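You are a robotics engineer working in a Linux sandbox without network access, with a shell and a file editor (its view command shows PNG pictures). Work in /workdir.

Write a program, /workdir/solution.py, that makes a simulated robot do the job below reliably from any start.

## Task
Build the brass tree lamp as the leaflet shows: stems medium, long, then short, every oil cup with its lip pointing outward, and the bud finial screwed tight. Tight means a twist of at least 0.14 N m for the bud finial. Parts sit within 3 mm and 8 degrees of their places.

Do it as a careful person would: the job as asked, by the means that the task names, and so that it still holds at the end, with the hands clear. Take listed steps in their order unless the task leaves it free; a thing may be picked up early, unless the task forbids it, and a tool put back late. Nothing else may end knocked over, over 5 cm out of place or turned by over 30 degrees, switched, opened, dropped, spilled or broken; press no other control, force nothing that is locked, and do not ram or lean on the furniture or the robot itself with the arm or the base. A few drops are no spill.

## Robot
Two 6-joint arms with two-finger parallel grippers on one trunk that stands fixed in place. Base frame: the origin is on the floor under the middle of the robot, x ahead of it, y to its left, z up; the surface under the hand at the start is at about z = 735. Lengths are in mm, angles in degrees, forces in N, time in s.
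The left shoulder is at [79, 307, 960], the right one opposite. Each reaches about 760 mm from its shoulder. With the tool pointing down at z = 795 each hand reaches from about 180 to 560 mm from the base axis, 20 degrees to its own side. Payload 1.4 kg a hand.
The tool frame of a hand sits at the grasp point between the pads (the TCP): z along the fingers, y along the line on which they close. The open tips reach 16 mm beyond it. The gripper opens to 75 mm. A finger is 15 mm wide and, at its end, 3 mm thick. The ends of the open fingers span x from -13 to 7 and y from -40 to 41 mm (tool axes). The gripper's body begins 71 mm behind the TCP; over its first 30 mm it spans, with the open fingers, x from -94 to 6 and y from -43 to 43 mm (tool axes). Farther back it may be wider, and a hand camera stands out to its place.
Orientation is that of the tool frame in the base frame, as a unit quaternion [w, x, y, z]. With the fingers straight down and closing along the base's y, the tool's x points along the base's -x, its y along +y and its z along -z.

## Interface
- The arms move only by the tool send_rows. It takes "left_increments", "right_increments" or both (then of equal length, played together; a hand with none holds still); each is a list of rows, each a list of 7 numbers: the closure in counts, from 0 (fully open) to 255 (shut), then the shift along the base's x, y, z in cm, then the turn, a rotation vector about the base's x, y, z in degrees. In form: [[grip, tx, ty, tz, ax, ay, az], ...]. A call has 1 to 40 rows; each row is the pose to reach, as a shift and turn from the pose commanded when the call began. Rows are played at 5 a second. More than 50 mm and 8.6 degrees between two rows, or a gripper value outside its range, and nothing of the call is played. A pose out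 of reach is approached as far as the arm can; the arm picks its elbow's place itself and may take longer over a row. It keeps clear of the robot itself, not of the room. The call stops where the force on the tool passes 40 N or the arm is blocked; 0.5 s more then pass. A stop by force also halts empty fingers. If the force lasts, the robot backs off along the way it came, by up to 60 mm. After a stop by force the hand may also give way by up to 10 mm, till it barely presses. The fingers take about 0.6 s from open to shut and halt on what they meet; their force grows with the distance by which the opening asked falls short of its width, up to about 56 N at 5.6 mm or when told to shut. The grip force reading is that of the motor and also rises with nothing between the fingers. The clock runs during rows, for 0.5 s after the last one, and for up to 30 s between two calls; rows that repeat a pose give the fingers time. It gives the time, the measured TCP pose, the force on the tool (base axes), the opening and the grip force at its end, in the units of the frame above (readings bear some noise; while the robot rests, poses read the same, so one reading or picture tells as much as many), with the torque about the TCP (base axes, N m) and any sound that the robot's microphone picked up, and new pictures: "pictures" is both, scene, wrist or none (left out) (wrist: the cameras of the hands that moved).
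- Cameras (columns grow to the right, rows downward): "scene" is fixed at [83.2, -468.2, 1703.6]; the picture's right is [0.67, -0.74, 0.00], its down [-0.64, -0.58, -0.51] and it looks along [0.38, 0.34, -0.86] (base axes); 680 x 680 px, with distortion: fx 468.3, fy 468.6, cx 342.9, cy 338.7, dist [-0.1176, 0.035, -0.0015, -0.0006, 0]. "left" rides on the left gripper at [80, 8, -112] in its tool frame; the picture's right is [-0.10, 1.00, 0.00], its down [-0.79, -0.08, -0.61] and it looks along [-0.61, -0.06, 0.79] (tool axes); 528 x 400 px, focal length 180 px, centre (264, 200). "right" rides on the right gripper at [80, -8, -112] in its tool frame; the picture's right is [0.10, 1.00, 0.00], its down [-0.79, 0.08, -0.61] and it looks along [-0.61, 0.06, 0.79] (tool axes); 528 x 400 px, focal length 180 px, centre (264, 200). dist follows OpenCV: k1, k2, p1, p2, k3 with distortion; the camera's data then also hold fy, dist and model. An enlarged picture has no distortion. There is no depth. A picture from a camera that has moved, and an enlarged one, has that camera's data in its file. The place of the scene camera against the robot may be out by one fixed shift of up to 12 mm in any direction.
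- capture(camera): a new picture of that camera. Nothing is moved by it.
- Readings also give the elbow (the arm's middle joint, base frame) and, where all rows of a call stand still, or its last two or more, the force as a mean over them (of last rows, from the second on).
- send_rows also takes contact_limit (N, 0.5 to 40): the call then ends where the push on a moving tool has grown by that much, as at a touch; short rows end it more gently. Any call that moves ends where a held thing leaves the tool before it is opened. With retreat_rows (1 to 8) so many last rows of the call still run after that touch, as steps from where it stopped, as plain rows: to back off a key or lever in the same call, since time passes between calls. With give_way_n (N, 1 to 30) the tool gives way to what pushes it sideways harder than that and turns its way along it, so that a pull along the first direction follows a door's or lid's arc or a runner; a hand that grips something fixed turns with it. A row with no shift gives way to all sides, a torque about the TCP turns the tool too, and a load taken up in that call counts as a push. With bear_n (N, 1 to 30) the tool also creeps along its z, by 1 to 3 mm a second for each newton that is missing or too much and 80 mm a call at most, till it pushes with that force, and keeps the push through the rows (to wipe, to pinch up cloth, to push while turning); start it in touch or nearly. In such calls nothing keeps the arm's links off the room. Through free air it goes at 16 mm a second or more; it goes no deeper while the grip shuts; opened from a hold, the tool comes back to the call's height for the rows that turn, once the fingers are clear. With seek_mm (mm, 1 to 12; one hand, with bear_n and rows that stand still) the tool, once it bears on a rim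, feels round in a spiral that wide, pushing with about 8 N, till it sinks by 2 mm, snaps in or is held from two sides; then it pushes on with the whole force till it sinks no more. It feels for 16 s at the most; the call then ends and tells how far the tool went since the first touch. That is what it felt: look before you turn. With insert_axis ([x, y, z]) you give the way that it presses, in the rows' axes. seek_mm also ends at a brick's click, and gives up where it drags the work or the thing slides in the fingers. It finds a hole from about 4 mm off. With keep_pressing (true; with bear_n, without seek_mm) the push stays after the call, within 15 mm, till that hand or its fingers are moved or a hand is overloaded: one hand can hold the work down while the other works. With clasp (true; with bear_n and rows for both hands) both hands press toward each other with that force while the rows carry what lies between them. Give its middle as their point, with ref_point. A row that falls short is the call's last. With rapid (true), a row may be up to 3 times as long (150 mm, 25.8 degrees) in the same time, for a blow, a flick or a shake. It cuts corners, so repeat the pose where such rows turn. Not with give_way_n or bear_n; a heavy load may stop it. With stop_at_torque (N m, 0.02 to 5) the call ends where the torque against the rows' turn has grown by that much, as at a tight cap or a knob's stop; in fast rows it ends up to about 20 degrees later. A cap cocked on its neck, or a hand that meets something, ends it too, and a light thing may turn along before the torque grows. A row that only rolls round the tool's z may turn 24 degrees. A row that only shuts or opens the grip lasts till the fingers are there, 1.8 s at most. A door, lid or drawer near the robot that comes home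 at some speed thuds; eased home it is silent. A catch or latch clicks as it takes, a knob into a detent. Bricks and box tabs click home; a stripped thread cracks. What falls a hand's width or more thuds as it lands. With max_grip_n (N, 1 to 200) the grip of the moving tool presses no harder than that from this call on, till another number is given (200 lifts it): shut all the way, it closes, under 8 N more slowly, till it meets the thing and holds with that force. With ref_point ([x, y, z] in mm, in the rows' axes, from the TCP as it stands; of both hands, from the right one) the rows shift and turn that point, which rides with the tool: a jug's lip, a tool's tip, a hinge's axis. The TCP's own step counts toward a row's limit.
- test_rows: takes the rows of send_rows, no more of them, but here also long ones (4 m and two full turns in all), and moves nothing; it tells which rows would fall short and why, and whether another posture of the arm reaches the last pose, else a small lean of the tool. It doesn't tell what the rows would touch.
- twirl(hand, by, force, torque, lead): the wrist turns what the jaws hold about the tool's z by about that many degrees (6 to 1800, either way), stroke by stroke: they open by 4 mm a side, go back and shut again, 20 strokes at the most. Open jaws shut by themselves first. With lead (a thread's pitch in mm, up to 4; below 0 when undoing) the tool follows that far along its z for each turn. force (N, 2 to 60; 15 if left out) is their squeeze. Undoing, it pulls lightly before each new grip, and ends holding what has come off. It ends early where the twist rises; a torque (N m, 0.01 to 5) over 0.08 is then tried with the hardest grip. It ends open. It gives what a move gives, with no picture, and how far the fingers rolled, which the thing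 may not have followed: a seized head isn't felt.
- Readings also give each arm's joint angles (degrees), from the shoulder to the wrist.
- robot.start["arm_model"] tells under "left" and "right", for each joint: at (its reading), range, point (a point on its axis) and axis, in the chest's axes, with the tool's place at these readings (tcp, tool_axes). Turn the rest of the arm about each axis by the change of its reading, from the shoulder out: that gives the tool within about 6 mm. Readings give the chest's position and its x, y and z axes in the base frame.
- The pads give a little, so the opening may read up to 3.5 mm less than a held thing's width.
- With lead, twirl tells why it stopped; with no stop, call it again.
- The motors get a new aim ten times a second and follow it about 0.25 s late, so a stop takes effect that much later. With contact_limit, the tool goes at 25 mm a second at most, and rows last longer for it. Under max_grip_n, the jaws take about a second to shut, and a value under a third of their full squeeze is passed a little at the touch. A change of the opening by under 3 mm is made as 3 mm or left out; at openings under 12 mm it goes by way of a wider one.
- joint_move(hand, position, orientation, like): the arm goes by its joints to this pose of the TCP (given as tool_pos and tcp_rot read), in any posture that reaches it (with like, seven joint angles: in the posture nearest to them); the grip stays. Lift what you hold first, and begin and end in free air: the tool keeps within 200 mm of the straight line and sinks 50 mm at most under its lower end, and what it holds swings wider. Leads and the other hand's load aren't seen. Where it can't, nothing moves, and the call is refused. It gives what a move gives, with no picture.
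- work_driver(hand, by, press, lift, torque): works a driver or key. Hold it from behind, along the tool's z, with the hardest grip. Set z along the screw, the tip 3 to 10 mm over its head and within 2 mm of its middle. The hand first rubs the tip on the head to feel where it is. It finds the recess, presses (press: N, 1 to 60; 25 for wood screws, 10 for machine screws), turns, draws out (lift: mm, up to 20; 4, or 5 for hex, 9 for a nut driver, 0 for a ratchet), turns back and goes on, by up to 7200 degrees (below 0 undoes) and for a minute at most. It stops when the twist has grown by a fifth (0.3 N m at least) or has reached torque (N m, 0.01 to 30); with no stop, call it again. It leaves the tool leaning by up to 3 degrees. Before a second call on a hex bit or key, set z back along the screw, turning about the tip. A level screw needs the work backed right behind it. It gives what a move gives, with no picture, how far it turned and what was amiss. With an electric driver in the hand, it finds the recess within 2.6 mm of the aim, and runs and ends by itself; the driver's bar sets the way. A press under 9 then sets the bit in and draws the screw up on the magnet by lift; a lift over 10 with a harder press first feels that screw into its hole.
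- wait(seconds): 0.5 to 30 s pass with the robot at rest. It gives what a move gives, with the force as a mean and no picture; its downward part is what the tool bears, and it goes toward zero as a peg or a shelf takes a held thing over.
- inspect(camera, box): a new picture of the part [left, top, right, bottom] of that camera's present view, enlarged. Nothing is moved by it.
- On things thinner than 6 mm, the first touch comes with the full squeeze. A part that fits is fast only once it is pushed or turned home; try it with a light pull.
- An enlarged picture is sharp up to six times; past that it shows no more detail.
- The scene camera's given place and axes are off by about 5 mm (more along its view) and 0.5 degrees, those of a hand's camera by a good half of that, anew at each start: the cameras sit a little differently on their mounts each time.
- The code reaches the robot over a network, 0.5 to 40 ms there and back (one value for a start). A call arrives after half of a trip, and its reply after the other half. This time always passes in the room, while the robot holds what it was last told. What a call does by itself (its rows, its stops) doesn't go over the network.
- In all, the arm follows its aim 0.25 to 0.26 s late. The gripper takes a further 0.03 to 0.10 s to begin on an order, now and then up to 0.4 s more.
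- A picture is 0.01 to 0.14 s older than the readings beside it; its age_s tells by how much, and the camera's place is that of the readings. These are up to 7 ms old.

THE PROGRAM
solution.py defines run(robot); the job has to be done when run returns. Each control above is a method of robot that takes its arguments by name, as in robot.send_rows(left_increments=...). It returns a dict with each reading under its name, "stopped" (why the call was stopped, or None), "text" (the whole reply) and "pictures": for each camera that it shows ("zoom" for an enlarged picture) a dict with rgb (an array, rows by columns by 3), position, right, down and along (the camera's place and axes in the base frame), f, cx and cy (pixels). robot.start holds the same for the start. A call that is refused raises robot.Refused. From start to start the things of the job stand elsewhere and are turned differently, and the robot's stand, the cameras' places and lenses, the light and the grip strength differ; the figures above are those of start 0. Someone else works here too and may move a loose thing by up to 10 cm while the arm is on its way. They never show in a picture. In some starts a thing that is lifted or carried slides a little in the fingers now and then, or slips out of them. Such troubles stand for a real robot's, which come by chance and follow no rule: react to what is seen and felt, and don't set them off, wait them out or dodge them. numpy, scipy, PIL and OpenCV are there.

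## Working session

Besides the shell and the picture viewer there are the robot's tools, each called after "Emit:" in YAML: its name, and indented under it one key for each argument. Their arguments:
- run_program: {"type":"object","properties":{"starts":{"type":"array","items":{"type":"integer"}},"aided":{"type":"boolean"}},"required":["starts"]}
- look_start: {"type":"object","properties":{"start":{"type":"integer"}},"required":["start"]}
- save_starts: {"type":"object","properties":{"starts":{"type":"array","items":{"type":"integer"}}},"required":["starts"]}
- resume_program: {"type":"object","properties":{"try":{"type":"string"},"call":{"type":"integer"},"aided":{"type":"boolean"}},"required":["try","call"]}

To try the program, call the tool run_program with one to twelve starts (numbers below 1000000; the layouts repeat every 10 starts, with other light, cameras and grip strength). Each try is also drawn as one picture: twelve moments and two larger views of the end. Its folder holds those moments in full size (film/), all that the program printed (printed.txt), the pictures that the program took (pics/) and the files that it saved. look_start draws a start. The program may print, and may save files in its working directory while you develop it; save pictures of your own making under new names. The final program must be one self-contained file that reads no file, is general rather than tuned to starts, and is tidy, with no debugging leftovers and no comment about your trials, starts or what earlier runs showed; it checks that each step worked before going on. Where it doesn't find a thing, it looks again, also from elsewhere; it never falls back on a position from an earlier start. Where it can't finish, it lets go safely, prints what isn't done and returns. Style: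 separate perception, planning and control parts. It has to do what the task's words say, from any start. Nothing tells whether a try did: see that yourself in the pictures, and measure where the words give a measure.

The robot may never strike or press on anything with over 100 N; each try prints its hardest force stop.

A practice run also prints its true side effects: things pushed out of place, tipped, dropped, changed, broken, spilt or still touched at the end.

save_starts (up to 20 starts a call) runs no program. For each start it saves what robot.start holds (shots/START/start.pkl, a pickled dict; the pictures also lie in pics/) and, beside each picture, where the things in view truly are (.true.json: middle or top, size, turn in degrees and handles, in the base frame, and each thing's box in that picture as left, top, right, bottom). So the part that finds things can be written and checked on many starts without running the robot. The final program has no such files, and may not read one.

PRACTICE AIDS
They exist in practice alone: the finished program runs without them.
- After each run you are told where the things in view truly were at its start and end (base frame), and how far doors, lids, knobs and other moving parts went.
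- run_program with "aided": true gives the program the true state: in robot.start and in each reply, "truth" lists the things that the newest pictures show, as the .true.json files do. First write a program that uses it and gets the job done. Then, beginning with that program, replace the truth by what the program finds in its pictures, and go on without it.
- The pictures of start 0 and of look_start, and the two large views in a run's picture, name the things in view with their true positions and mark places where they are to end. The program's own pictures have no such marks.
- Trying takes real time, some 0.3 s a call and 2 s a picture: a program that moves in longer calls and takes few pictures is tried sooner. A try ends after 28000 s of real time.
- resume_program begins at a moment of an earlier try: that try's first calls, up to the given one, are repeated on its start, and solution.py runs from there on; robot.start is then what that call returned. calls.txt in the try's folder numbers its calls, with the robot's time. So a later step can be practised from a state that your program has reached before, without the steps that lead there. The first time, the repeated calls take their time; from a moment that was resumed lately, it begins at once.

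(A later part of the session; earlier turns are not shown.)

```bash
cd /workdir; cat dev/src/c_vision.py
```

```text
# ======================================================================================
# Perception: fitting outlines of known shapes to pictures
# ======================================================================================

FIXED = (0.0,) * 6
GIRTH_DOUBT = 0.3


class Body:
    """Something with an uncertain pose. spread: its doubt in degrees about, and mm along, x, y, z."""

    def __init__(self, pieces, pose, spread=FIXED, colour="brass", kind=None):
        self.pieces, self.pose, self.spread = pieces, pose, spread
        self.colour, self.kind = colour, kind
        self.covariance = None
        self.match = 0.0

    @classmethod
    def of(cls, kind, pose, spread=FIXED):
        return cls(kind.pieces, pose, spread, kind=kind)

    @property
    def middle(self):
        return self.pose[:3, :3] @ self.kind.middle + self.pose[:3, 3]

    @property
    def points(self):
        return apply(self.pose, self.kind.points)


def colour_map(rgb, colour):
    """How much each pixel looks like brass, a green board, a light rim, a white wick or the dark gripper."""
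    r, g, b = np.moveaxis(cv2.GaussianBlur(rgb, (0, 0), 0.7).astype(np.float32), 2, 0)
    if colour == "green":
        return np.clip((g - (r + b) / 2) / (g + 8) / 0.2, -0.5, 1.5)
    if colour == "light":
        return np.log(r + g + 30) * 1.2
    if colour == "white":
        return np.clip((b / (np.maximum(r, g) + 8) - 0.35) / 0.4, 0, 1)
    if colour == "dark":
        return np.clip(2.6 - np.log(np.maximum(g, b) + 10) / 2, 0, 1) * 2
    yellow = np.clip(((np.minimum(1.15 * r, g) - b) / (g + 8) - 0.14) / 0.4, 0, 1)
    glare = np.clip((np.minimum(r, g + 10) - 205) / 40, 0, 1)
    return np.minimum(yellow + glare, 1)


class Picture:
    """A pinhole picture.

    eye: the Body that holds its camera's pose. Things may be hidden by the camera's own hand, which
    rides with it, by the other arm, both given as (pose, Shell) pairs, and by ledges, the solids of the room.
    """

    def __init__(self, rgb, focal, centre, eye, own_hand=(), other_arm=(), ledges=()):
        self.rgb, self.focal, self.centre = rgb, focal, np.asarray(centre, float)
        self.eye, self.other_arm, self.ledges = eye, other_arm, ledges
        self.own_hand = [(invert(pose) @ eye.pose, shell) for pose, shell in own_hand]
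        self.size = np.array(rgb.shape[1::-1])
        self._maps = {}

    @property
    def screens(self):
        """The robot's shells, each with the camera's pose in its frame."""
        return self.own_hand + [(invert(pose) @ self.eye.pose, shell) for pose, shell in self.other_arm]

    def loosened(self, doubt):
        """The same picture with a camera of its own, which a fit may shift by about that much."""
        picture = copy.copy(self)
        picture.eye = Body([], self.eye.pose, (0, 0, 0) + (doubt,) * 3)
        return picture

    def map(self, colour):
        if colour not in self._maps:
            self._maps[colour] = colour_map(self.rgb, colour)
        return self._maps[colour]

    def local(self, points):
        return (points - self.eye.pose[:3, 3]) @ self.eye.pose[:3, :3]

    def project(self, points):
        local = self.local(points)
        return self.centre + self.focal * local[..., :2] / np.maximum(local[..., 2:], 1.0), local[..., 2]

    def on_plane(self, pixels, z):
        """Where the rays through the pixels meet the level plane at z."""
        pixels = np.asarray(pixels, float)
        rays = np.concatenate([(pixels - self.centre) / self.focal, np.ones_like(pixels[..., :1])], -1)
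        rays, origin = rays @ self.eye.pose[:3, :3].T, self.eye.pose[:3, 3]
        return origin + rays * (z - origin[2]) / np.minimum(rays[..., 2:], -1e-3)

    def pixels_per_mm(self, point):
        return self.focal / max(self.local(point)[2], 20.0)

    def shows(self, points):
        pixels, depth = self.project(points)
        seen = (depth > 15) & ((pixels > 3) & (pixels < self.size - 4)).all(-1)
        local = self.local(points)
        for camera, shell in self.screens:
            for solid in shell.solids:
                seen[seen] = ~solid.hides(camera[:3, 3], apply(camera, local[seen]), margin=0.8)
        for solid in self.ledges:
            seen[seen] = ~solid.hides(self.eye.pose[:3, 3], points[seen])
        return seen

    def clear_view(self, body, clutter):
        """The share of the part that is in view and apart from the clutter."""
        points = body.points[::4]
        return np.mean(self.shows(points) & (self.sample(self.mask(clutter), self.project(points)[0])[:, 0] == 0))

    def screened(self):
        """The mask of the pixels at the rim and of those that the robot itself may cover."""
        mask = self.mask([Body([solid.corners for solid in shell.solids], self.eye.pose @ invert(camera))
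                          for camera, shell in self.screens])
        return cv2.rectangle(mask, (0, 0), tuple(int(side) - 1 for side in self.size), 1, 1)

    @staticmethod
    def sample(image, pixels):
        grid = pixels.astype(np.float32).reshape(len(pixels), -1, 2)
        return cv2.remap(image, grid, None, cv2.INTER_LINEAR, borderMode=cv2.BORDER_REPLICATE)

    def in_front(self, points):
        """The corners of that part of a convex piece which lies in front of the camera."""
        ahead = self.local(points)[:, 2] - 12
        if ahead.min() > 0:
            return points
        some = np.arange(0, len(points), len(points) // 24 + 1)
        i, j = (some[index] for index in np.nonzero((ahead[some, None] > 0) & (ahead[some] <= 0)))
        return np.vstack([points[ahead > 0], points[i] + (points[j] - points[i]) * (ahead[i] / (ahead[i] - ahead[j]))[:, None]])

    def hulls(self, body):
        """For each convex piece: the points, pixels and depths of its outline's corners."""
        for piece in body.pieces:
            points = self.in_front(apply(body.pose, piece))
            pixels, depth = self.project(points)
            if len(points) > 2 and (pixels.max(0) > 0).all() and (pixels.min(0) < self.size).all():
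                order = cv2.convexHull(pixels.astype(np.float32), returnPoints=False)[:, 0]
                yield points[order], pixels[order], depth[order]

    def mask(self, bodies):
        mask = np.zeros(self.rgb.shape[:2], np.uint8)
        for body in bodies:
            for _, pixels, _ in self.hulls(body):
                cv2.fillConvexPoly(mask, np.round(pixels * 16).astype(np.int32), 1, shift=4)
        return mask

    def outline(self, body, clutter=None, step=3.0):
        """Points, pixels and outward normals along the visible outline, where it is clear of the clutter mask."""
        rows = [np.zeros((0, 7))]
        mask = np.zeros(self.rgb.shape[:2], np.uint8) if clutter is None else clutter.copy()
        for points, pixels, depth in self.hulls(body):
            cv2.fillConvexPoly(mask, np.round(pixels * 16).astype(np.int32), 1, shift=4)
            sides = np.roll(pixels, -1, 0) - pixels
            lengths = norm(sides) + 1e-9
            ends = np.cumsum(lengths)
            along = np.arange(step / 2, ends[-1], step)
            i = np.searchsorted(ends, along)
            j = (i + 1) % len(pixels)
            share = 1 - (ends[i] - along) / lengths[i]
            blend = (share * depth[i] / (share * depth[i] + (1 - share) * depth[j]))[:, None]
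            rows.append(np.hstack([points[i] * (1 - blend) + points[j] * blend,
                                   pixels[i] + share[:, None] * sides[i],
                                   sides[i][:, ::-1] * [1, -1] / lengths[i, None]]))
        rows = np.vstack(rows)
        rows = rows[((rows[:, 3:5] > 3) & (rows[:, 3:5] < self.size - 4)).all(1)]
        u, v = np.round(rows[:, 3:5] + 2 * rows[:, 5:]).astype(int).T
        rows = rows[mask[v, u] == 0]
        rows = rows[self.shows(rows[:, :3])]
        return rows[:, :3], rows[:, 3:5], rows[:, 5:]

    def edge_offsets(self, colour, pixels, normals, reach):
        """How far along each normal the colour ends, and how clear that edge is (0 to 1)."""
        steps = np.arange(-int(reach) - 2, int(reach) + 3)
        profile = self.sample(self.map(colour), pixels[:, None] + steps[:, None] * normals[:, None])
        drop = profile[:, :-4] - profile[:, 4:]
        best = np.argmax(drop * (1 - 0.6 * (steps[2:-2] / (reach + 1)) ** 2), 1)
        clarity = np.clip((drop[np.arange(len(best)), best] - 0.12) / 0.3, 0, 1)
        offsets = steps[2:-2][best].astype(float)
        half = 1.5 if self.focal < 250 else 2.0
        for _ in range(2):
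            steps = offsets[:, None] + np.linspace(half, -half, 7)
            light = (self.sample(self.rgb, pixels[:, None] + steps[..., None] * normals[:, None]) / 16.0) ** 2
            contrast = np.maximum.accumulate(norm(light - light[:, :1]), 1)
            offsets += (((contrast.sum(1) / (contrast[:, -1] + 1) - 0.5) / 6 - 0.5) * 2 * half).clip(-0.7, 0.7)
        return offsets, clarity


def looks_into(picture, cup):
    return angle_between(picture.eye.pose[:3, 3] - cup.middle, cup.pose[:3, 2]) < 75


def edge_sources(picture, body, clutter):
    """The things whose outlines show for a body, each with the mask of where they do not."""
    yield body, clutter
    if body.kind is CUP and looks_into(picture, body):
        wall = cv2.erode(picture.mask([body]), np.ones((3, 3), np.uint8))
        yield Body(CUP_TOP, body.pose, colour="light"), clutter | (1 - wall)


def edge_equations(picture, body, clutter, reach):
    """Measured edge offsets of a body, with their rates of change under twists of body and camera, and with its girth."""
    points, pixels, normals = picture.outline(body, clutter)
    if len(points) == 0:
        return None
    offsets, clarity = picture.edge_offsets(body.colour, pixels, normals, reach)
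    depths = picture.local(points)[:, 2:]
    rate = np.c_[picture.focal * normals, -((pixels - picture.centre) * normals).sum(1)] / depths @ picture.eye.pose[:3, :3].T
    rates = [np.c_[np.radians(np.cross(points - item.pose[:3, 3], rate)), rate] for item in (body, picture.eye)]
    return offsets, clarity, rates[0], -rates[1], picture.focal / depths[:, 0]


def fit(pictures, bodies, reaches, clutter=()):
    """Moves the bodies and cameras, within their spreads, till the outlines lie on the edges.

    reaches: how far to look for edges in each round, in pixels. Each body's match becomes
    the share of its visible outline that then lies on an edge. Brass mirrors what is round it,
    so in each picture it may look a little thinner or stouter than it is.
    """
    items = list(dict.fromkeys([*bodies, *(picture.eye for picture in pictures)]))
    slots = {item: slice(6 * i, 6 * i + 6) for i, item in enumerate(items)}
    priors = [item.pose for item in items]
    pairs = list(itertools.product(pictures, enumerate(bodies)))
    girth_doubts = [GIRTH_DOUBT * (body.colour == "brass") for _, (_, body) in pairs]
    stiffness = np.maximum(np.concatenate([item.spread for item in items] + [girth_doubts]), 1e-3) ** -2.0
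    still = {picture: picture.mask(clutter) for picture in pictures}
    for body in bodies:
        body.match = 0.0
    for reach in reaches:
        blocks = []
        for girth, (picture, (index, body)) in enumerate(pairs, 6 * len(items)):
            others = [other for other in bodies if other is not body and other.colour == "brass"]
            for source, hidden in edge_sources(picture, body, still[picture] | picture.mask(others)):
                found = edge_equations(picture, source, hidden, reach)
                if found is not None:
                    rates = np.zeros((len(found[0]), len(stiffness)))
                    rates[:, slots[body]], rates[:, slots[picture.eye]], rates[:, girth] = found[2:]
                    blocks.append((*found[:2], rates, np.full(len(rates), index), np.full(len(rates), source is body)))
        if not blocks:
            return
        offsets, clarity, rates, owners, outer = (np.concatenate(column) for column in zip(*blocks))
        drift = np.concatenate([twist_between(prior, item.pose) for prior, item in zip(priors, items)] + [np.zeros(len(pairs))])
        scale, change = max(0.7, reach / 4), np.zeros(len(stiffness))
        for _ in range(5):
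            weights = clarity / (scale ** 2 + (offsets - rates @ change) ** 2) / 4
            information = rates.T @ (rates * weights[:, None]) + np.diag(stiffness)
            change = np.linalg.solve(information, rates.T @ (weights * offsets) - stiffness * drift)
        for item in items:
            item.pose = nudge(item.pose, change[slots[item]])
    on_edge = (clarity > 0.3) * np.clip(2.2 - np.abs(offsets - rates @ change), 0, 1)
    covariance = np.linalg.inv(information)
    for item in items:
        item.covariance = covariance[slots[item], slots[item]]
    for index, body in enumerate(bodies):
        own = owners == index
        body.match = min(on_edge[own].sum() / (np.where(outer[own], 1.0, 0.5).sum() + 5), 0.97)


def edge_scores(picture, body, ways, clutter=()):
    """How well the body's outline lies on the picture's edges after each of the shifts."""
    outlines = [(source.colour, *picture.outline(source, hidden))
                for source, hidden in edge_sources(picture, body, picture.mask(clutter))]
    points = outlines[0][1]
    if len(points) < 10:
        return np.ones(len(ways))
    shifts = picture.project(points.mean(0) + ways)[0] - picture.project(points.mean(0))[0]
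    step, every, scores = max(1.0, np.abs(shifts).max() / 25), len(points) // 150 + 1, 0
    for colour, _, pixels, normals in (outline for outline in outlines if len(outline[1])):
        image = cv2.GaussianBlur(picture.map(colour), (0, 0), step * 0.6)
        inner, outer = (picture.sample(image, shifts[:, None] + (pixels + side * step * normals)[::every])
                        for side in (-1, 1))
        scores = scores + (inner - outer).clip(-0.6, 0.6).sum(1)
    return scores


def ways_across(picture, radius):
    """Shifts across the view, up to radius mm, and how much each is favoured."""
    steps = np.linspace(-radius, radius, 41)
    ways = box(steps, steps, [0]) @ picture.eye.pose[:3, :3].T
    return ways, 1 - 0.25 * (norm(ways) / radius) ** 2


def image_shift(picture, body, radius, clutter=()):
    """The shift across the view, up to radius mm, that best lays the body's outline on the picture's edges."""
    ways, favour = ways_across(picture, radius)
    return ways[np.argmax(edge_scores(picture, body, ways, clutter) * favour)]


def align_side_view(picture, base, part, first_eye, clutter):
    """Shifts the camera of a second picture, and the part along the first one's line of sight, till both bodies fit."""
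    ways, favour = ways_across(picture, 14)
    depths, ray = np.linspace(-8, 8, 17), part.middle - first_eye.pose[:3, 3]
    slides = np.outer(depths, ray / norm(ray))
    scores = edge_scores(picture, part, (slides[:, None] + ways).reshape(-1, 3), [base, *clutter]).reshape(len(depths), -1)
    scores = (scores * (1 - (depths[:, None] / 20) ** 2) + edge_scores(picture, base, ways, [part, *clutter])) * favour
    slide, way = np.unravel_index(np.argmax(scores), scores.shape)
    picture.eye.pose, part.pose = shift(-ways[way]) @ picture.eye.pose, shift(slides[slide]) @ part.pose


def best_turn(pictures, body, clutter=()):
    """The turn about its own axis that best lays the lip or the arms of a part on brass, and a wick on white."""
    angles = wrap(np.arange(0, 360 / body.kind.folds, 4.0), 360 / body.kind.folds)
    poses = body.pose @ turn("z", angles)
    score = -np.abs(angles) / 2000

    def evidence(picture, colour, points, hiding):
        pixels = picture.project(apply(poses, points))[0]
        seen = picture.shows(apply(poses, points).reshape(-1, 3)).reshape(len(angles), -1)
        seen &= picture.sample(picture.mask(hiding), pixels) == 0
        return ((picture.sample(picture.map(colour), pixels) - 0.3) * seen).mean(1)

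    for picture in pictures:
        extras = body.kind.extra_clusters.reshape(-1, 3)[::3]
        score += evidence(picture, "brass", extras, [Body(body.kind.core, body.pose), *clutter])
        if body.kind is CUP and looks_into(picture, body):
            middle, left, right = (evidence(picture, "white", WICK + [0, y, 0], []) for y in (0, 3.8, -3.8))
            score += middle - np.maximum(left, right)
    return turn("z", angles[np.argmax(score)])


def track(picture, body, radius, clutter=(), any_turn=False):
    """Fits one body that is known to within radius mm."""
    way = image_shift(picture, body, radius, clutter)
    ray = body.middle + way - picture.eye.pose[:3, 3]
    stiff = ray / np.square(body.spread[3:])
    body.pose = shift(way - ray * (stiff @ way) / (stiff @ ray)) @ body.pose
    if any_turn and body.kind.folds:
        if body.kind is CUP:
            fit([picture], [body], (10, 6, 4), clutter)
        body.pose = body.pose @ best_turn([picture], body, clutter)
    fit([picture], [body], (12, 8, 6, 4, 3, 3), clutter)


def measured(picture, body, radius, spread, clutter=(), any_turn=False):
    """A copy of the part, fitted to the picture; it may lie up to radius mm from where it is thought to be."""
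    copies = []
    for way, share in [(np.zeros(3), 1.0)] + [(way, 0.4) for way in ring(radius * 0.6, 0, 5)]:
        copied = Body.of(body.kind, shift(way) @ body.pose, spread)
        track(picture, copied, radius * share, clutter, any_turn)
        copied.match *= min(1.0, brass_share([picture], copied) / 0.7)
        copies.append(copied)
        if copied.match > 0.7:
            break
    best = max(copies, key=lambda copied: copied.match + 0.04 * (copied is copies[0]))
    if not body.kind.folds:
        best.pose = make_pose(aligned(body.pose, best.pose[:3, 2])[:3, :3], best.pose[:3, 3])
    return best


def find_mount(picture, opening):
    """Fits the picture's camera, given in the tool frame, to the fingers that it shows."""
    tips, roots = (Body([apply(finger, piece) for finger in finger_poses(opening) for piece in pieces],
                        np.eye(4), colour="dark") for pieces in (FINGER_PIECES[:2], FINGER_PIECES[2:]))
    picture.eye.pose = shift(-image_shift(picture, tips, 9.0, [roots])) @ picture.eye.pose
    fit([picture], [tips], (12, 8, 6, 4, 3, 3), [roots])
    return tips.match


def board_body(size, pose, spread=FIXED):
    return Body([box((-size[0] / 2, size[0] / 2), (-size[1] / 2, size[1] / 2), [0])], pose, spread, "green")


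def find_board(picture, size, near_y):
    """Looks for a green board of that size in the table's half round near_y; gives its rough pose."""
    cell = 4.0
    xs, ys = np.arange(150, 850, cell), np.arange(near_y - 450, near_y + 450, cell)
    ground = box(xs, ys, [BOARD_Z])
    pixels = picture.project(ground)[0].reshape(len(xs), len(ys), 2)
    green = picture.sample(picture.map("green"), pixels)
    seen = picture.shows(ground).reshape(green.shape)
    brass = picture.sample(picture.map("brass"), pixels) > 0.6
    evidence = (np.clip((green - 0.6) * 4, -1, 1) * (seen & ~brass)).astype(np.float32)
    half = int(max(size) / 2 / cell) + 12
    offsets = box(np.arange(-half, half + 1), np.arange(-half, half + 1), [0]) * cell
    evidence = cv2.copyMakeBorder(evidence, half, half, half, half, cv2.BORDER_CONSTANT, value=0)
    best = (-np.inf,)
    for yaw in np.arange(-21, 22, 3.0):
        outside = (np.abs(apply(turn("z", -yaw), offsets)[:, :2]) - np.divide(size, 2)).max(1)
        template = np.select([outside < 0, outside < 25], [1, -1], 0).reshape(2 * half + 1, -1)
        _, score, _, (j, i) = cv2.minMaxLoc(cv2.matchTemplate(evidence, template.astype(np.float32), cv2.TM_CCORR))
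        best = max(best, (score * cell ** 2 / np.prod(size), xs[i], ys[j], yaw))
    score, x, y, yaw = best
    return shift(x, y, BOARD_Z) @ turn("z", yaw) if score > 0.35 else None


def board_shift(picture, body, radius):
    """The level shift, up to radius mm, that best lays the lowest ring of a round body on brass."""
    steps = np.arange(-radius, radius + 1, 5.0)
    shifts, size = box(steps, steps, [0]), body.kind.corners[:, 0].max()
    inner, outer = (picture.sample(picture.map("brass"), picture.project(
        shifts[:, None] + apply(body.pose, ring(size + gap, 5, 24)))[0]).mean(1) for gap in (-8, 8))
    return shifts[np.argmax(inner - outer)]


def resting_attitudes(kind, tilt):
    """The attitudes in which to look for a part that rests at this tilt."""
    for azimuth in np.arange(0, 180 if kind.reversible else 360, 22.5) if tilt % 180 else [0]:
        step = 45 if tilt % 180 else 7.5 if kind.reach else 15
        for roll in np.arange(0, 360 / kind.folds, step) if kind.folds else [0]:
            yield turn("z", azimuth) @ turn("y", tilt) @ turn("z", roll)


def resting_spread(pose, height_doubt=0.8):
    if tilt_of(pose) < 5:
        return 0.3, 0.3, 10, 8, 8, height_doubt
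    return ((3, 3) if tilt_of(pose) > 165 else (10, 10)) + (10, 8, 8, height_doubt + 0.7)


class Blob:
    """A patch of brass pixels. unseen: the mask of the picture's pixels that tell nothing."""

    def __init__(self, picture, mask, unseen):
        self.picture, self.mask, self.unseen = picture, mask, unseen
        self.pixels = np.argwhere(mask)[:, ::-1]
        self.centre = self.pixels.mean(0)
        self.spot = picture.on_plane(self.centre, BOARD_Z + 8)
        self.scale = picture.pixels_per_mm(self.spot)
        self.area = len(self.pixels) / self.scale ** 2
        self.cut = np.count_nonzero(cv2.dilate(mask, np.ones((7, 7), np.uint8)) & unseen) / np.sqrt(len(self.pixels))

    def covered(self, mask):
        return mask[self.pixels[:, 1], self.pixels[:, 0]].mean()

    def guesses(self, kind, tilt, support):
        """Poses in which such a part would look most like the blob, as (score, Body), the best first."""
        picture, zoom = self.picture, min(1.0, 0.9 / self.scale)
        half = int((kind.radius * 1.5 + 8) * self.scale * zoom)
        slack = int(np.ptp(self.pixels, axis=0).max() * zoom / 2)
        crop, size = np.c_[np.eye(2) * zoom, half + slack - self.centre * zoom], (2 * (half + slack),) * 2
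        brass = cv2.warpAffine(self.mask.astype(np.float32), crop, size)
        seen = cv2.warpAffine(1 - 0.8 * self.unseen.astype(np.float32), crop, size, borderValue=0.2)
        canvas = Picture(np.zeros((2 * half, 2 * half), np.uint8), picture.focal * zoom,
                         (picture.centre - self.centre) * zoom + half, picture.eye)
        rim = np.ones((2 * int(4 * self.scale * zoom) + 1,) * 2, np.uint8)
        guesses, floor = [], support(self.spot)
        for attitude in resting_attitudes(kind, tilt):
            middle = attitude[:3, :3] @ kind.middle
            height = middle[2] - (kind.corners @ attitude[2, :3]).min()
            body = Body.of(kind, shift(picture.on_plane(self.centre, floor + height) - middle) @ attitude, resting_spread(attitude))
            mask = canvas.mask([body])
            inside, whole, around = (cv2.matchTemplate(image, template.astype(np.float32), cv2.TM_CCORR) for image, template
                                     in ((brass, mask), (seen, mask), (brass, cv2.dilate(mask, rim) - mask)))
            _, score, _, place = cv2.minMaxLoc(inside / (whole + around + 0.15 * (brass.sum() - inside) + 1))
            pixel = self.centre + (np.array(place) - slack) / zoom
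            height += support(picture.on_plane(pixel, BOARD_Z + height))
            body.pose = shift(picture.on_plane(pixel, height) - middle) @ attitude
            guesses.append((score, body))
        return sorted(guesses, key=lambda guess: -guess[0])


def brass_blobs(picture, unseen, explained, zone):
    """The blobs of a part's size that lie in the zone and that the explained bodies do not account for."""
    unseen = unseen | cv2.dilate(picture.mask(explained), np.ones((9, 9), np.uint8))
    brass = cv2.morphologyEx((picture.map("brass") > 0.45).astype(np.uint8), cv2.MORPH_CLOSE, np.ones((5, 5), np.uint8))
    brass = cv2.morphologyEx(brass & (1 - unseen), cv2.MORPH_OPEN, np.ones((3, 3), np.uint8))
    count, labels, stats, _ = cv2.connectedComponentsWithStats(brass)
    blobs = [Blob(picture, (labels == label).astype(np.uint8), unseen)
             for label in range(1, count) if stats[label, cv2.CC_STAT_AREA] > 60]
    return [blob for blob in blobs if zone.distance(blob.spot) < 0 and 350 < blob.area < 14000
            and norm(blob.spot - picture.eye.pose[:3, 3]) < 500]


def brass_share(pictures, body):
    """The share of the body's visible bulk that looks like brass."""
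    inner = body.middle + (body.points - body.middle) * (1.0 if body.kind.reach else 0.7)
    values = []
    for picture in pictures:
        points = inner[picture.shows(inner)]
        if len(points):
            values.extend(picture.sample(picture.map("brass"), picture.project(points)[0])[:, 0] > 0.4)
    return np.mean(values) if values else 0.0


def explain_blob(pictures, blob, kinds, known, support):
    """The parts that could explain a blob, fitted to all the pictures; the best match first."""
    guesses = []
    for kind, tilt in [(kind, tilt) for kind in kinds for tilt in kind.tilts]:
        plain, slanting = max([score for score, _ in guesses], default=0), bool(tilt % 180)
        if blob.area > (1400 if kind.reach else 0) and not (kind.folds and slanting and plain > 0.93):
            guesses += blob.guesses(kind, tilt, support)[:(1, 2, 2, 5)[2 * slanting + bool(kind.folds)]]
    top = max([score for score, _ in guesses], default=0)
    bodies = [body for score, body in guesses if score > max(top - 0.2, 0.45)]
    for body in bodies:
        views = [picture.loosened(1.2) for picture in pictures if picture.shows(body.points[::8]).any()]
        fit(views, [body], (10, 6, 4), known)
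        if body.kind is CUP:
            body.pose = body.pose @ best_turn(views, body, known)
        fit(views, [body], (4, 3, 2), known)
        body.match *= min(1.0, brass_share(views, body) / 0.8) * blob.covered(blob.picture.mask([body])) ** 0.15
        body.match -= 0.09 * (tilt_of(body.pose) > 12)
    return sorted((body for body in bodies if body.match > 0.45), key=lambda body: -body.match)


def find_parts(pictures, wanted, known, ignored, support, zone):
    """Finds loose parts.

    wanted: their kinds, one entry for each part; known: brass that is accounted for; ignored: Bodies whose
    pixels do not count; support(point): the height of the surface there; zone: the Convex that parts lie in.
    """
    unseen = {picture: picture.mask(ignored) | picture.screened() for picture in pictures}
    findings = []
    for _ in range(2 * len(wanted) + 4):
        explained = known + [bodies[0] for bodies in findings]
        blobs = [blob for picture in pictures for blob in brass_blobs(picture, unseen[picture], explained, zone)]
        if not blobs:
            break
        blob = max(blobs, key=lambda blob: np.sqrt(blob.scale) * blob.area ** 0.3 / (1 + 2 * blob.cut))
        bodies = explain_blob(pictures, blob, list(dict.fromkeys(wanted)), explained, support)
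        if bodies and all(norm(bodies[0].middle - other[0].middle) > 22 for other in findings):
            findings.append(bodies)
        else:
            unseen[blob.picture] |= blob.mask
    options = [[next((body for body in bodies if body.kind is kind), None) for kind in wanted] for bodies in findings]
    matches = np.array([[body.match if body else 0 for body in row] for row in options]).reshape(-1, len(wanted))
    return [options[i][j] for i, j in zip(*linear_sum_assignment(-matches ** 2)) if matches[i, j] > 0.5]
```

```bash
cd /workdir; cat dev/src/d_planning.py
```

```text
# ======================================================================================
# Planning: the work place, grasps, moves, views and paths
# ======================================================================================

CLEAR_ENOUGH = 14.0
LEAST_ROOM = -1.0
HOVER_Z = 850.0
STOP_COST = 7.0
CHANCE = np.random.default_rng(0)
GRIP_POINT = np.array([-3.0, 0.0, 7.5])
AROUND = np.arange(0.0, 360.0, 10.0)
LEANS = np.array([8, 16, 24, 32, 39, 45, 51, 54, 57, 60, 66, 74, 82.0])
PITCHES = np.concatenate([np.r_[-90, -LEANS[::-1], 0, LEANS] + half for half in (0, 180)])


class Obstacles:
    """What an arm has to stay clear of: convex solids, and clusters of points on smaller things."""

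    def __init__(self, solids, clusters):
        self.solids, self.clusters = solids, clusters
        self.centres = (clusters.max(1) + clusters.min(1)) / 2
        self.radii = norm(clusters - self.centres[:, None]).max(1)

    def clearance(self, shells, enough=CLEAR_ENOUGH):
        """The least distance, up to enough, for each of many postures given as (poses, Shell) pairs."""
        least = np.full(len(shells[0][0]), enough)
        for poses, shell in shells:
            live = np.flatnonzero(least > -5)
            middles, radius = apply(poses[live], shell.middle[None])[:, 0], shell.radius + enough
            for solid in self.solids:
                rows = live[solid.distance(middles) < radius]
                least[rows] = np.minimum(least[rows], solid.distance(apply(poses[rows], shell.points)).min(1))
            rows, columns = np.nonzero((cdist(middles, self.centres) < radius + self.radii) & (least[live, None] > -5))
            rows = live[rows]
            local = ((self.centres[columns] - poses[rows, :3, 3])[:, None] @ poses[rows, :3, :3])[:, 0]
            for solid in shell.solids:
                near = solid.distance(local) - self.radii[columns] < least[rows]
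                frames = poses[rows[near]]
                points = (self.clusters[columns[near]] - frames[:, None, :3, 3]) @ frames[:, :3, :3]
                np.minimum.at(least, rows[near], solid.distance(points).min(1))
        return least

    def blocking(self, eyes, target):
        """How many clusters lie on the line of sight from each eye to the target."""
        rays, offsets = eyes - target, self.centres - target
        along = rays / norm(rays)[:, None] @ offsets.T
        across = np.sqrt(np.maximum(norm(offsets) ** 2 - along ** 2, 0))
        return ((along > 35) & (along < norm(rays)[:, None]) & (across < self.radii + 8)).sum(1)


class Scene:
    """What is known of the work place."""

    def __init__(self):
        self.work_board = self.parts_board = self.foot = None
        self.loose, self.fitted = [], []
        self.strays, self.failed_grasps = [], []

    @property
    def boards(self):
        return [board for board in (self.work_board, self.parts_board) if board is not None]

    @property
    def lamp(self):
        return [self.foot] + self.fitted if self.foot else []

    @property
    def pegs(self):
        return apply(self.work_board.pose, np.c_[PEGS, np.zeros(len(PEGS))])

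    @property
    def zone(self):
        """Where loose parts can be."""
        return Convex(apply(self.work_board.pose, box((-260, 235), (-380, 765), (-60, 100))))

    @property
    def leaflet(self):
        return Body([np.vstack([box([x], (-235, 235), [z]) for x, z in ((122, -12), (122, 40), (235, 290))])],
                    self.parts_board.pose)

    @property
    def ledges(self):
        """The boards as solids that hide what lies on the table behind them."""
        return [Convex(apply(board.pose, np.vstack([board.pieces[0] - depth * UP for depth in (1.5, 20)])))
                for board in self.boards]

    def edge_distance(self, point):
        """How far the point lies outside the nearest board; negative over one."""
        return min((np.abs(apply(invert(board.pose), point[None])[0]) - board.pieces[0].max(0))[:2].max()
                   for board in self.boards)

    def support(self, point):
        return BOARD_Z if self.edge_distance(point) < 0 else TABLE_Z

    def furniture(self, floor):
        """Solids for the table (filled up to the floor height), the robot's stand and all round the boards."""
        pieces = [box((-500, 1500), (-1500, 1500), (0, floor)), box((-500, 165), (-700, 700), (0, 900))]
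        pieces += [box((-100, 140), (y - 55, y + 55), (0, 1010)) for y in (-300, 300)]
        pieces += [apply(board.pose, np.vstack([board.pieces[0], board.pieces[0] - 50 * UP])) for board in self.boards]
        if self.foot is None:
            pieces.append(box((370, 1500), (-1500, 1500), (0, 1000)))
        else:
            behind = box((232, 900), (-1000, 1500), (-100, 300))
            leaflet = np.vstack([box((116, 300), (330, 770), [-15]), box((215, 300), (330, 770), [290])])
            beside = box((-260, 300), (750, 1200), (-100, 100))
            pieces += [apply(self.work_board.pose, piece) for piece in (behind, leaflet, beside)]
        return [Convex(piece) for piece in pieces]

    def obstacles(self, without=None, floor=TABLE_Z, others=()):
        clusters = [CUP.clusters[:0], *others, *map(clustered, self.strays)]
        clusters += [apply(body.pose, body.kind.clusters) for body in self.lamp + self.loose if body is not without]
        if self.work_board is not None:
            clusters += [clustered(np.vstack([ring(3.5, z, 4) for z in (4, 8, 12)])) + peg for peg in self.pegs]
        return Obstacles(self.furniture(floor), np.concatenate(clusters))

    def finished(self):
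        """The scene as it would be with the whole lamp built, and the loose parts still where they are."""
        scene = copy.copy(self)
        scene.fitted = [Body.of(kind, self.seat(kind)) for kind in STACK]
        scene.fitted += [Body.of(CUP, socket) for crown in scene.fitted for socket in sockets_of(crown)]
        return scene

    def on_rod(self, kind):
        return next((body for body in self.fitted if body.kind is kind), None)

    def near_rod(self, point):
        return self.foot is not None and norm((point - self.foot.pose[:3, 3])[:2]) < 30

    def round_rod(self, part):
        """Whether the rod goes through a part that is held."""
        return self.near_rod(part.middle) and part.pose[2, 3] < self.foot.pose[2, 3] + ROD_HEIGHT

    def cups_on(self, crown):
        """The cup in each of the crown's sockets, or None."""
        return [next((cup for cup in self.fitted if cup.kind is CUP and norm(cup.pose[:3, 3] - socket[:3, 3]) < 20), None)
                for socket in sockets_of(crown)]

    def move_lamp(self, way):
        for body in self.lamp:
            body.pose = shift(way) @ body.pose

    def move_crown(self, crown, rotation):
        """Gives the crown another attitude; its cups go with it."""
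        change = make_pose(rotation, crown.pose[:3, 3]) @ invert(crown.pose)
        for body in filter(None, [*self.cups_on(crown), crown]):
            body.pose = change @ body.pose

    def seat(self, kind):
        """Where a part of the stack belongs on the rod."""
        height = COLLAR_HEIGHT + sum(below.height for below in STACK[:STACK.index(kind)])
        return self.foot.pose @ shift(0, 0, height) @ turn("z", CROWN_YAW.get(kind, 0.0))


def sockets_of(crown):
    """The poses of a crown's cups, each with its lip outward."""
    count = crown.kind.folds if crown.kind.reach else 0
    return [crown.pose @ turn("z", 360.0 * k / count) @ shift(crown.kind.reach, 0, SOCKET_FLOOR) for k in range(count)]


def sits_well(part, pose):
    """Whether a part that is measured at the pose is in its place on the lamp."""
    error = twist_between(part.pose, pose)
    if part.kind is CUP:
        return norm(error[:2]) < 6 and abs(error[2]) < 5.5 and norm(error[3:5]) < 4 and abs(error[5]) < 3.5
    return norm(error[3:5]) < 7 and abs(error[5]) < 6


class Grasps:
    """All the grasps of one kind of part, as a table of tool poses in the part's frame.

    Rows go round the part's axis. Columns pitch the hand against that axis; the last two take the part by its ends.
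    """

    def __init__(self, kind):
        self.kind = kind
        across = shift(0, 0, kind.grip_height) @ tool_attitude(0.0, PITCHES)
        by_ends = shift(kind.middle) @ tool_attitude(0.0, 90.0) @ turn("z", [90.0, -90.0])
        self.poses = turn("z", AROUND)[:, None] @ np.concatenate([across, by_ends]) @ shift(-GRIP_POINT)
        self.widths = np.tile(np.r_[[kind.grip_width] * len(PITCHES), kind.height, kind.height], (len(AROUND), 1))
        self.openings = np.minimum(self.widths + 15, MAX_OPENING)
        extras = Obstacles([], kind.extra_clusters)
        room = np.min([extras.clearance(hand_shells(self.poses.reshape(-1, 4, 4), openings.ravel()))
                       for openings in (self.openings, self.widths)], 0)
        self.costs = crowding_cost(room).reshape(self.widths.shape) / 2
        self.costs[:, -2:] += 4 if 90 in kind.tilts else np.inf

    def merged(self, costs):
        """Each grasp's least cost among those that the part's symmetry makes equal to it."""
        if self.kind.reversible:
            across = np.roll(costs[:, :-2], len(PITCHES) // 2, 1)
            costs = np.minimum(costs, np.hstack([across, costs[:, :-3:-1]]))
        folds = self.kind.folds or len(AROUND)
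        return np.tile(costs.reshape(folds, -1, costs.shape[1]).min(0), (folds, 1))


def hover_height(pose):
    """The height at which the hand waits over a part at this pose."""
    return max(HOVER_Z, pose[2, 3] + 65)


def grip_z(tools):
    return apply(tools, GRIP_POINT[None])[..., 0, 2]


def raised(tools, height):
    """The tool poses lifted till their grip points are at that height at least."""
    return shift(0.0, 0.0, np.maximum(height - grip_z(tools), 0)) @ tools


def crowding_cost(clearance, least=LEAST_ROOM):
    room = np.maximum(clearance - least, 0)
    return np.where(room > 0, 60 / (room + 2) - 60 / (CLEAR_ENOUGH - least + 2), np.inf)


@functools.cache
def grasps_of(kind):
    return Grasps(kind)


def tool_costs(model, obstacles, tools, openings, heights, least_room=LEAST_ROOM):
    """How awkward each tool pose is, the way up to each of the heights (of the grip point) included."""
    joints = np.array([model.joints_for(raised(tools, height)) for height in (0, *heights)])
    leeway = model.leeway(joints).min(0)
    room = np.where(leeway > least_room + 3, CLEAR_ENOUGH, least_room)
    for level in joints:
        live = room > least_room
        room[live] = np.minimum(room[live], obstacles.clearance(model.shells(level[live], openings[live])))
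    posture = np.nan_to_num((joints[0, :, 4] / 60) ** 2 + (joints[0, :, 5] / 120) ** 2)
    return crowding_cost(room, least_room) + 12 / np.clip(leeway, 0.5, 15) + posture + 8 * np.abs(tools[:, 2, 1])


def grasp_costs(model, obstacles, kind, pose, heights=None, slant=np.eye(4)):
    """The table of costs for holding a part at that pose with each of its grasps.

    A cup is hard to measure from the side, so grasps that bring the camera low cost more for it.
    """
    grasps = grasps_of(kind)
    tools = pose @ grasps.poses @ slant
    live = np.isfinite(grasps.costs).any(0) & (np.abs(tools[..., 2, 1]) < 0.55) & (tools[..., 2, 2] < 0.1)
    costs = np.full(live.shape, np.inf)
    costs[live] = tool_costs(model, obstacles, tools[live], grasps.openings[live], heights or [hover_height(pose)])
    grazing = np.degrees(np.arcsin(-tools[..., 2, 0].clip(-1, 0))) - 33
    return costs + 0.3 * np.maximum(grazing, 0) * (kind is CUP)


def fitting_costs(model, obstacles, kind, pose, heights):
    """The same for fitting a part. Grasps from which the camera cannot look under it cost more."""
    camera_rise = (pose @ grasps_of(kind).poses)[..., 2, 0]
    blind = 8 * np.maximum(camera_rise, 0) if kind is CUP else 60 * np.maximum(camera_rise + 0.4, 0)
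    return 2 * grasp_costs(model, obstacles, kind, pose, heights) + blind


def picking_costs(model, obstacles, part):
    """The same for taking a part, with the table of grasps: where it is hard to get at, they may slant a little."""
    grasps = grasps_of(part.kind)
    slants, tables = [np.eye(4)], [grasp_costs(model, obstacles, part.kind, part.pose) + grasps.costs]
    if tables[0].min() > 10 and norm(part.middle - model.shoulder[:3, 3]) < 720:
        for twist in box((-5, 0, 5), (-3, 0, 3), (-5, 0, 5)):
            slants.append(nudge(shift(GRIP_POINT), np.r_[twist, 0, 0, 0]) @ shift(-GRIP_POINT))
            costs = grasp_costs(model, obstacles, part.kind, part.pose, slant=slants[-1])
            tables.append(costs + grasps.costs + norm(twist) / 3)
    return np.min(tables, 0), grasps.poses @ np.array(slants)[np.argmin(tables, 0)]


class Move:
    """One arm takes the part with a grasp, and carries it to a stop on the way or, with none, to its goal.

    falls: the part is meant to tip over when it is let go at the stop.
    """

    def __init__(self, arm, part, grasp, index, cost, stop, falls=False):
        grasps = grasps_of(part.kind)
        self.arm, self.part, self.grasp, self.cost, self.stop, self.falls = arm, part, grasp, cost, stop, falls
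        self.width, self.opening = grasps.widths[index], grasps.openings[index]


def free_spots(scene, obstacles, kind, arms, margin):
    """Places, well apart, with level room for a part; those handy for all the arms come first."""
    table_end = scene.work_board.pose[1, 3] - TABLE_END
    spots = box(np.arange(280, 560, 12.0), np.arange(table_end + kind.radius + 60, 300, 12.0), [BOARD_Z])
    room = (cdist(spots[:, :2], obstacles.centres[:, :2]) - obstacles.radii / 2).min(1) - kind.radius
    reach = cdist(spots[:, :2], [arm.model.shoulder[:2, 3] for arm in arms])
    awkward = (((reach - 390) / 90) ** 2).max(1) - np.minimum(room, 90) / 25
    chosen = []
    for index in np.argsort(awkward):
        spot, edge = spots[index], scene.edge_distance(spots[index])
        level = edge < -margin or edge > kind.radius + 8
        if room[index] > 15 and level and all(norm(spot - other) > 70 for other in chosen):
            chosen.append(spot)
            yield np.r_[spot[:2], scene.support(spot)]


def resting_at(kind, attitudes, spot):
    """The poses in which a part, turned like the attitudes, rests with its middle over the spot."""
    centred = shift(-apply(attitudes, kind.middle[None])[..., 0, :]) @ attitudes
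    return shift(spot - UP * apply(centred, kind.corners)[..., 2:].min(-2)) @ centred


def nearest_equal(kind, pose, actual):
    """Of the poses that the part's symmetry makes equal to this one, the nearest to the actual pose."""
    equals = kind.equals(pose)
    return equals[np.argmin(norm(twist_between(actual, equals)))]


def upright_stops(scene, obstacles, part, arms):
    """Stops at which the part stands, as (pose, {arm: table of costs})."""
    kind, merged = part.kind, grasps_of(part.kind).merged
    spots = list(itertools.islice(free_spots(scene, obstacles, kind, arms, 20), 12))
    for spot in spots[:2] + [spot for spot in spots[2:] if spot[2] == BOARD_Z][:2]:
        tables = {arm: grasp_costs(arm.model, obstacles, kind, shift(spot)) for arm in arms}
        for row in range(len(AROUND) // kind.folds if kind.folds else 1):
            yield shift(spot) @ turn("z", AROUND[row]), {arm: merged(np.roll(tables[arm], -row, 0)) for arm in arms}


def lying_stops(scene, obstacles, part, arms):
    """Stops at which the part lies as it does now, but in a better place and direction."""
    kind, merged = part.kind, grasps_of(part.kind).merged
    for spot in itertools.islice(free_spots(scene, obstacles, kind, arms, 40), 1):
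        outward = bearing(spot - arms[-1].model.shoulder[:3, 3]) - bearing(part.pose[:3, 2])
        for angle in np.arange(0, 180 if kind.reversible else 360, 45):
            pose = resting_at(kind, turn("z", outward + angle) @ part.pose, spot)
            yield pose, {arm: merged(grasp_costs(arm.model, obstacles, kind, pose)) for arm in arms}


def plan_tipping(scene, cup, picks, holds):
    """The cheapest move that lays an upturned cup on its side, from where it falls onto its foot or its flank."""
    obstacles, moves = scene.obstacles(cup), []
    tools = tool_attitude(AROUND[::2, None], np.arange(-50, 60, 6.0)).reshape(-1, 4, 4)
    for arm, costs in picks.items():
        spots = list(itertools.islice(free_spots(scene, obstacles, CUP, [arm], 50), 2))
        bests = [(row, column) for column in range(costs.shape[1]) for row in np.argsort(costs[:, column])[:3]]
        for index, spot, fall in itertools.product(bests, spots, (2, 12)):
            grasp = holds[arm][index]
            attitudes = tools @ invert(grasp)
            attitudes = attitudes[(tilt_of(attitudes) < 104) & (attitudes[:, 2, 0] > -0.3)]
            if np.isfinite(costs[index]) and len(attitudes):
                poses = resting_at(CUP, attitudes, spot + fall * UP)
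                openings = np.full(len(poses), CUP.grip_width + 16)
                total = tool_costs(arm.model, obstacles, poses @ grasp, openings, [HOVER_Z]) + tilt_of(poses) / 4
                total += costs[index] + fall / 2
                moves.append(Move(arm, cup, grasp, index, total.min(), poses[np.argmin(total)], falls=True))
    return min((move for move in moves if np.isfinite(move.cost)), key=lambda move: move.cost, default=None)


def plan_move(scene, part, goal_costs, builder, helper, early=False):
    """The first move of the cheapest chain of moves to a goal at which the builder's grasps cost so much.

    early: the part is to wait at a stop that stays within reach when the lamp is built.
    """
    kind, grasps = part.kind, grasps_of(part.kind)
    arms = [builder] if part.middle[1] < scene.parts_board.pose[1, 3] - 330 else [builder, helper]
    picks, holds = {}, {}
    for arm in arms:
        picks[arm], holds[arm] = picking_costs(arm.model, scene.obstacles(part), part)
        tools = part.pose @ holds[arm]
        for failed in scene.failed_grasps:
            alike = (norm(tools[..., :3, :3] - failed[:3, :3]).sum(-1) < 0.9) & (norm((tools - failed)[..., :3, 3]) < 30)
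            picks[arm] += 5 * alike
    if kind is CUP and tilt_of(part.pose) > 120:
        return plan_tipping(scene, part, picks, holds)
    never = np.full(goal_costs.shape, np.inf)
    to_goal = {builder: grasps.merged(goal_costs), helper: never}
    by_stops = {arm: never for arm in arms}
    next_stop = {arm: np.zeros(goal_costs.shape, int) for arm in arms}
    stops, least = [], min(pick.min() for pick in picks.values()) + goal_costs.min()

    def cheapest():
        moves = []
        for arm in arms:
            for ahead in [by_stops[arm]] + ([] if early else [to_goal[arm]]):
                costs = picks[arm] + ahead
                index = np.unravel_index(np.argmin(costs), costs.shape)
                if np.isfinite(costs[index]):
                    stop = stops[next_stop[arm][index]][0] if ahead is by_stops[arm] else None
                    moves.append(Move(arm, part, holds[arm][index], index, costs[index], stop))
        return min(moves, key=lambda move: move.cost, default=None)

    for more_stops in (upright_stops, lying_stops)[:2 if tilt_of(part.pose) > 30 else 1]:
        move = cheapest()
        if move is not None and move.cost <= least + STOP_COST * (2 if stops else 1):
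            break
        stops += more_stops(scene, (scene.finished() if early else scene).obstacles(part), part, arms)
        for _, (number, (pose, tables)) in itertools.product(range(2), enumerate(stops)):
            rest = min((tables[arm] + grasps.costs + np.minimum(to_goal[arm], by_stops[arm])).min() for arm in arms)
            for arm in arms:
                costs = tables[arm] + rest + STOP_COST * (1 if tilt_of(pose) < 1 else 1.5)
                next_stop[arm][costs < by_stops[arm]] = number
                by_stops[arm] = np.minimum(by_stops[arm], costs)
    return cheapest()


def best_placing(model, obstacles, poses, in_hand, opening, heights=(HOVER_Z,)):
    """Of several poses for a held part, the one that the arm reaches best; None if it reaches none."""
    tools = poses @ invert(in_hand)
    costs = tool_costs(model, obstacles, tools, np.full(len(tools), opening), heights, least_room=-2.5)
    return poses[np.argmin(costs)] if np.isfinite(costs.min()) else None


def turning_range(model, obstacles, tool, point, opening):
    """The least and the greatest angle by which the hand can swing about the upright line through the point."""
    angles = np.arange(-180, 181, 3.0)
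    joints = model.joints_for(turn_about(point, angles) @ tool)
    free = model.leeway(joints) > 3
    free[free] = obstacles.clearance(model.shells(joints[free], opening)) > 1
    barred = np.r_[-183, angles[~free], 183]
    return min(barred[barred <= 0].max() + 3, 0), max(barred[barred >= 0].min() - 3, 0)


def plan_stroke(model, obstacles, finial, opening, like=None):
    """The widest clockwise swing of a hand that holds the standing finial, as (first tool pose, angle).

    like: a tool pose whose pitch is to be kept.
    """
    strokes, point = [], finial.pose[:3, 3] + FINIAL.grip_height * UP
    for pitch in (12, 16, 20, 24, 28, 34, 42) if like is None else [180 - tilt_of(like)]:
        tool = shift(point) @ tool_attitude(bearing(point - model.shoulder[:3, 3]), pitch) @ shift(-GRIP_POINT)
        least, greatest = turning_range(model, obstacles, tool, point, opening)
        strokes.append((turn_about(point, greatest) @ tool, greatest - least))
    return max(strokes, key=lambda stroke: stroke[1])


def plan_view(model, obstacles, joints, target, azimuth, pitch, distance, roll=None):
    """Joints that show the target in the camera's free field, seen as nearly as may be from that way and distance."""
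    grid = np.array(list(itertools.product((0, 15, -15, 30, -30, 50, -50, 75, -75), (0, 10, -10, 20, -20, 35),
                                           (1, 0.8, 1.25, 1.6), (0, 30, -30, 60, -60, 90, -90), (10, 22))))
    side, rise, stretch, spin, aim = grid.T
    rays = tool_attitude(azimuth + side, pitch + rise)
    tools = (shift(target) @ rays @ shift(0.0, 0.0, -distance * stretch) @ turn("z", spin + (roll or 0))
             @ turn("y", aim) @ shift(-model.mount[:3, 3]))
    options = model.joints_for(tools)
    costs = ((side / 25) ** 2 + (rise / 14) ** 2 + (np.log(stretch) / 0.3) ** 2
             + (spin / (80 if roll is None else 25)) ** 2 + np.nan_to_num(np.abs(options - joints).max(1)) / 100)
    ranked = [i for i in np.argsort(costs) if model.leeway(options[i]) > 4]
    for batch in np.array_split(ranked, len(ranked) // 100 + 1):
        if len(batch):
            room = obstacles.clearance(model.shells(options[batch], MAX_OPENING))
            total = costs[batch] + obstacles.blocking(model.camera(options[batch])[:, :3, 3], target) / 2
            if room.max() >= CLEAR_ENOUGH:
                return options[batch[np.argmin(np.where(room >= CLEAR_ENOUGH, total, np.inf))]]
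    return None


def straight_path(model, start, end, step=5.0):
    """Joints along the straight way between two tool poses."""
    twist = twist_between(start, end)
    shares = np.linspace(0, 1, int(max(norm(twist[3:]), 4 * norm(twist[:3])) / step) + 2)
    return model.joints_for(np.array([nudge(start, twist * share) for share in shares]))


def clear_way(model, obstacles, tool, opening):
    """The shift by which an open hand best gets clear of what is between its fingers."""
    back, level = -tool[:3, 2], -heading(bearing(tool[:3, 1]) - 90)
    ways = [60 * back, 60 * UP + 30 * back, 45 * UP, 45 * UP + 45 * level, 20 * UP + 60 * level]
    paths = [straight_path(model, tool, shift(way) @ tool) for way in ways]
    rooms = [obstacles.clearance(model.shells(path, opening)).clip(-3, 6).mean() if model.leeway(path[1:]).min() > 1 else -9
             for path in paths]
    return ways[np.argmax(np.round(rooms, 1))]


def via_postures(model, end):
    """Postures through which the arm may come to, or leave, the end of a path."""
    tool = model.tool(end)
    backed = [model.joints_for(shift(way) @ tool)
              for way in (50 * UP, 110 * UP, 200 * UP, -60 * tool[:3, 2], -130 * tool[:3, 2])]
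    folded = [np.r_[end[0], lean, elbow, wrist, end[4:] * share]
              for lean, elbow, wrist in ((-10, 85, 55), (-15, 110, 70), (-25, 80, 45)) for share in (1, 0)]
    aside = [posture + [swing, 0, 0, 0, 0, 0] for posture in (end, backed[0], backed[3], backed[4]) for swing in (-14, 14)]
    return backed + folded + aside


def plan_travel(model, obstacles, start, goal, shells, room, scatter=0):
    """A path of joints that keeps that much room, less near its ends; None if there is no way.

    shells(joints) tells the solids of the arm and of what it holds.
    scatter: how many postures are drawn by chance round each end, besides the usual ones.
    """
    nodes = [node for end in (start, goal) for node in via_postures(model, end)]
    nodes += [end + CHANCE.normal(size=6) * spread for end in (start, goal) for spread in np.linspace(4, 25, scatter)]
    nodes = np.array([node for node in nodes if model.leeway(node) > 2])
    nodes = [start, goal, *nodes[obstacles.clearance(shells(nodes), room) > min(room, 30) / 3]]
    ends = model.tool(np.array([start, goal]))[:, :3, 3]
    room_at_ends = obstacles.clearance(shells(np.array([start, goal])), room)

    def is_free(a, b):
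        joints = np.linspace(a, b, int(np.abs(a - b).max() / 2) + 2)
        wanted = (room_at_ends + cdist(model.tool(joints)[:, :3, 3], ends) * room / 250).min(1)
        return (obstacles.clearance(shells(joints), room) > np.minimum(wanted, room) - 2).all()

    queue, done = [(0.0, 0.0, [0])], set()
    while queue:
        _, length, route = heapq.heappop(queue)
        last = route[-1]
        if last in done or (last != 0 and not is_free(nodes[route[-2]], nodes[last])):
            continue
        if last == 1:
            return np.array([nodes[i] for i in route])
        done.add(last)
        for i in set(range(len(nodes))) - done:
            longer = length + np.abs(nodes[i] - nodes[last]).max() + 5
            heapq.heappush(queue, (longer + np.abs(nodes[i] - goal).max(), longer, route + [i]))
    return None
```

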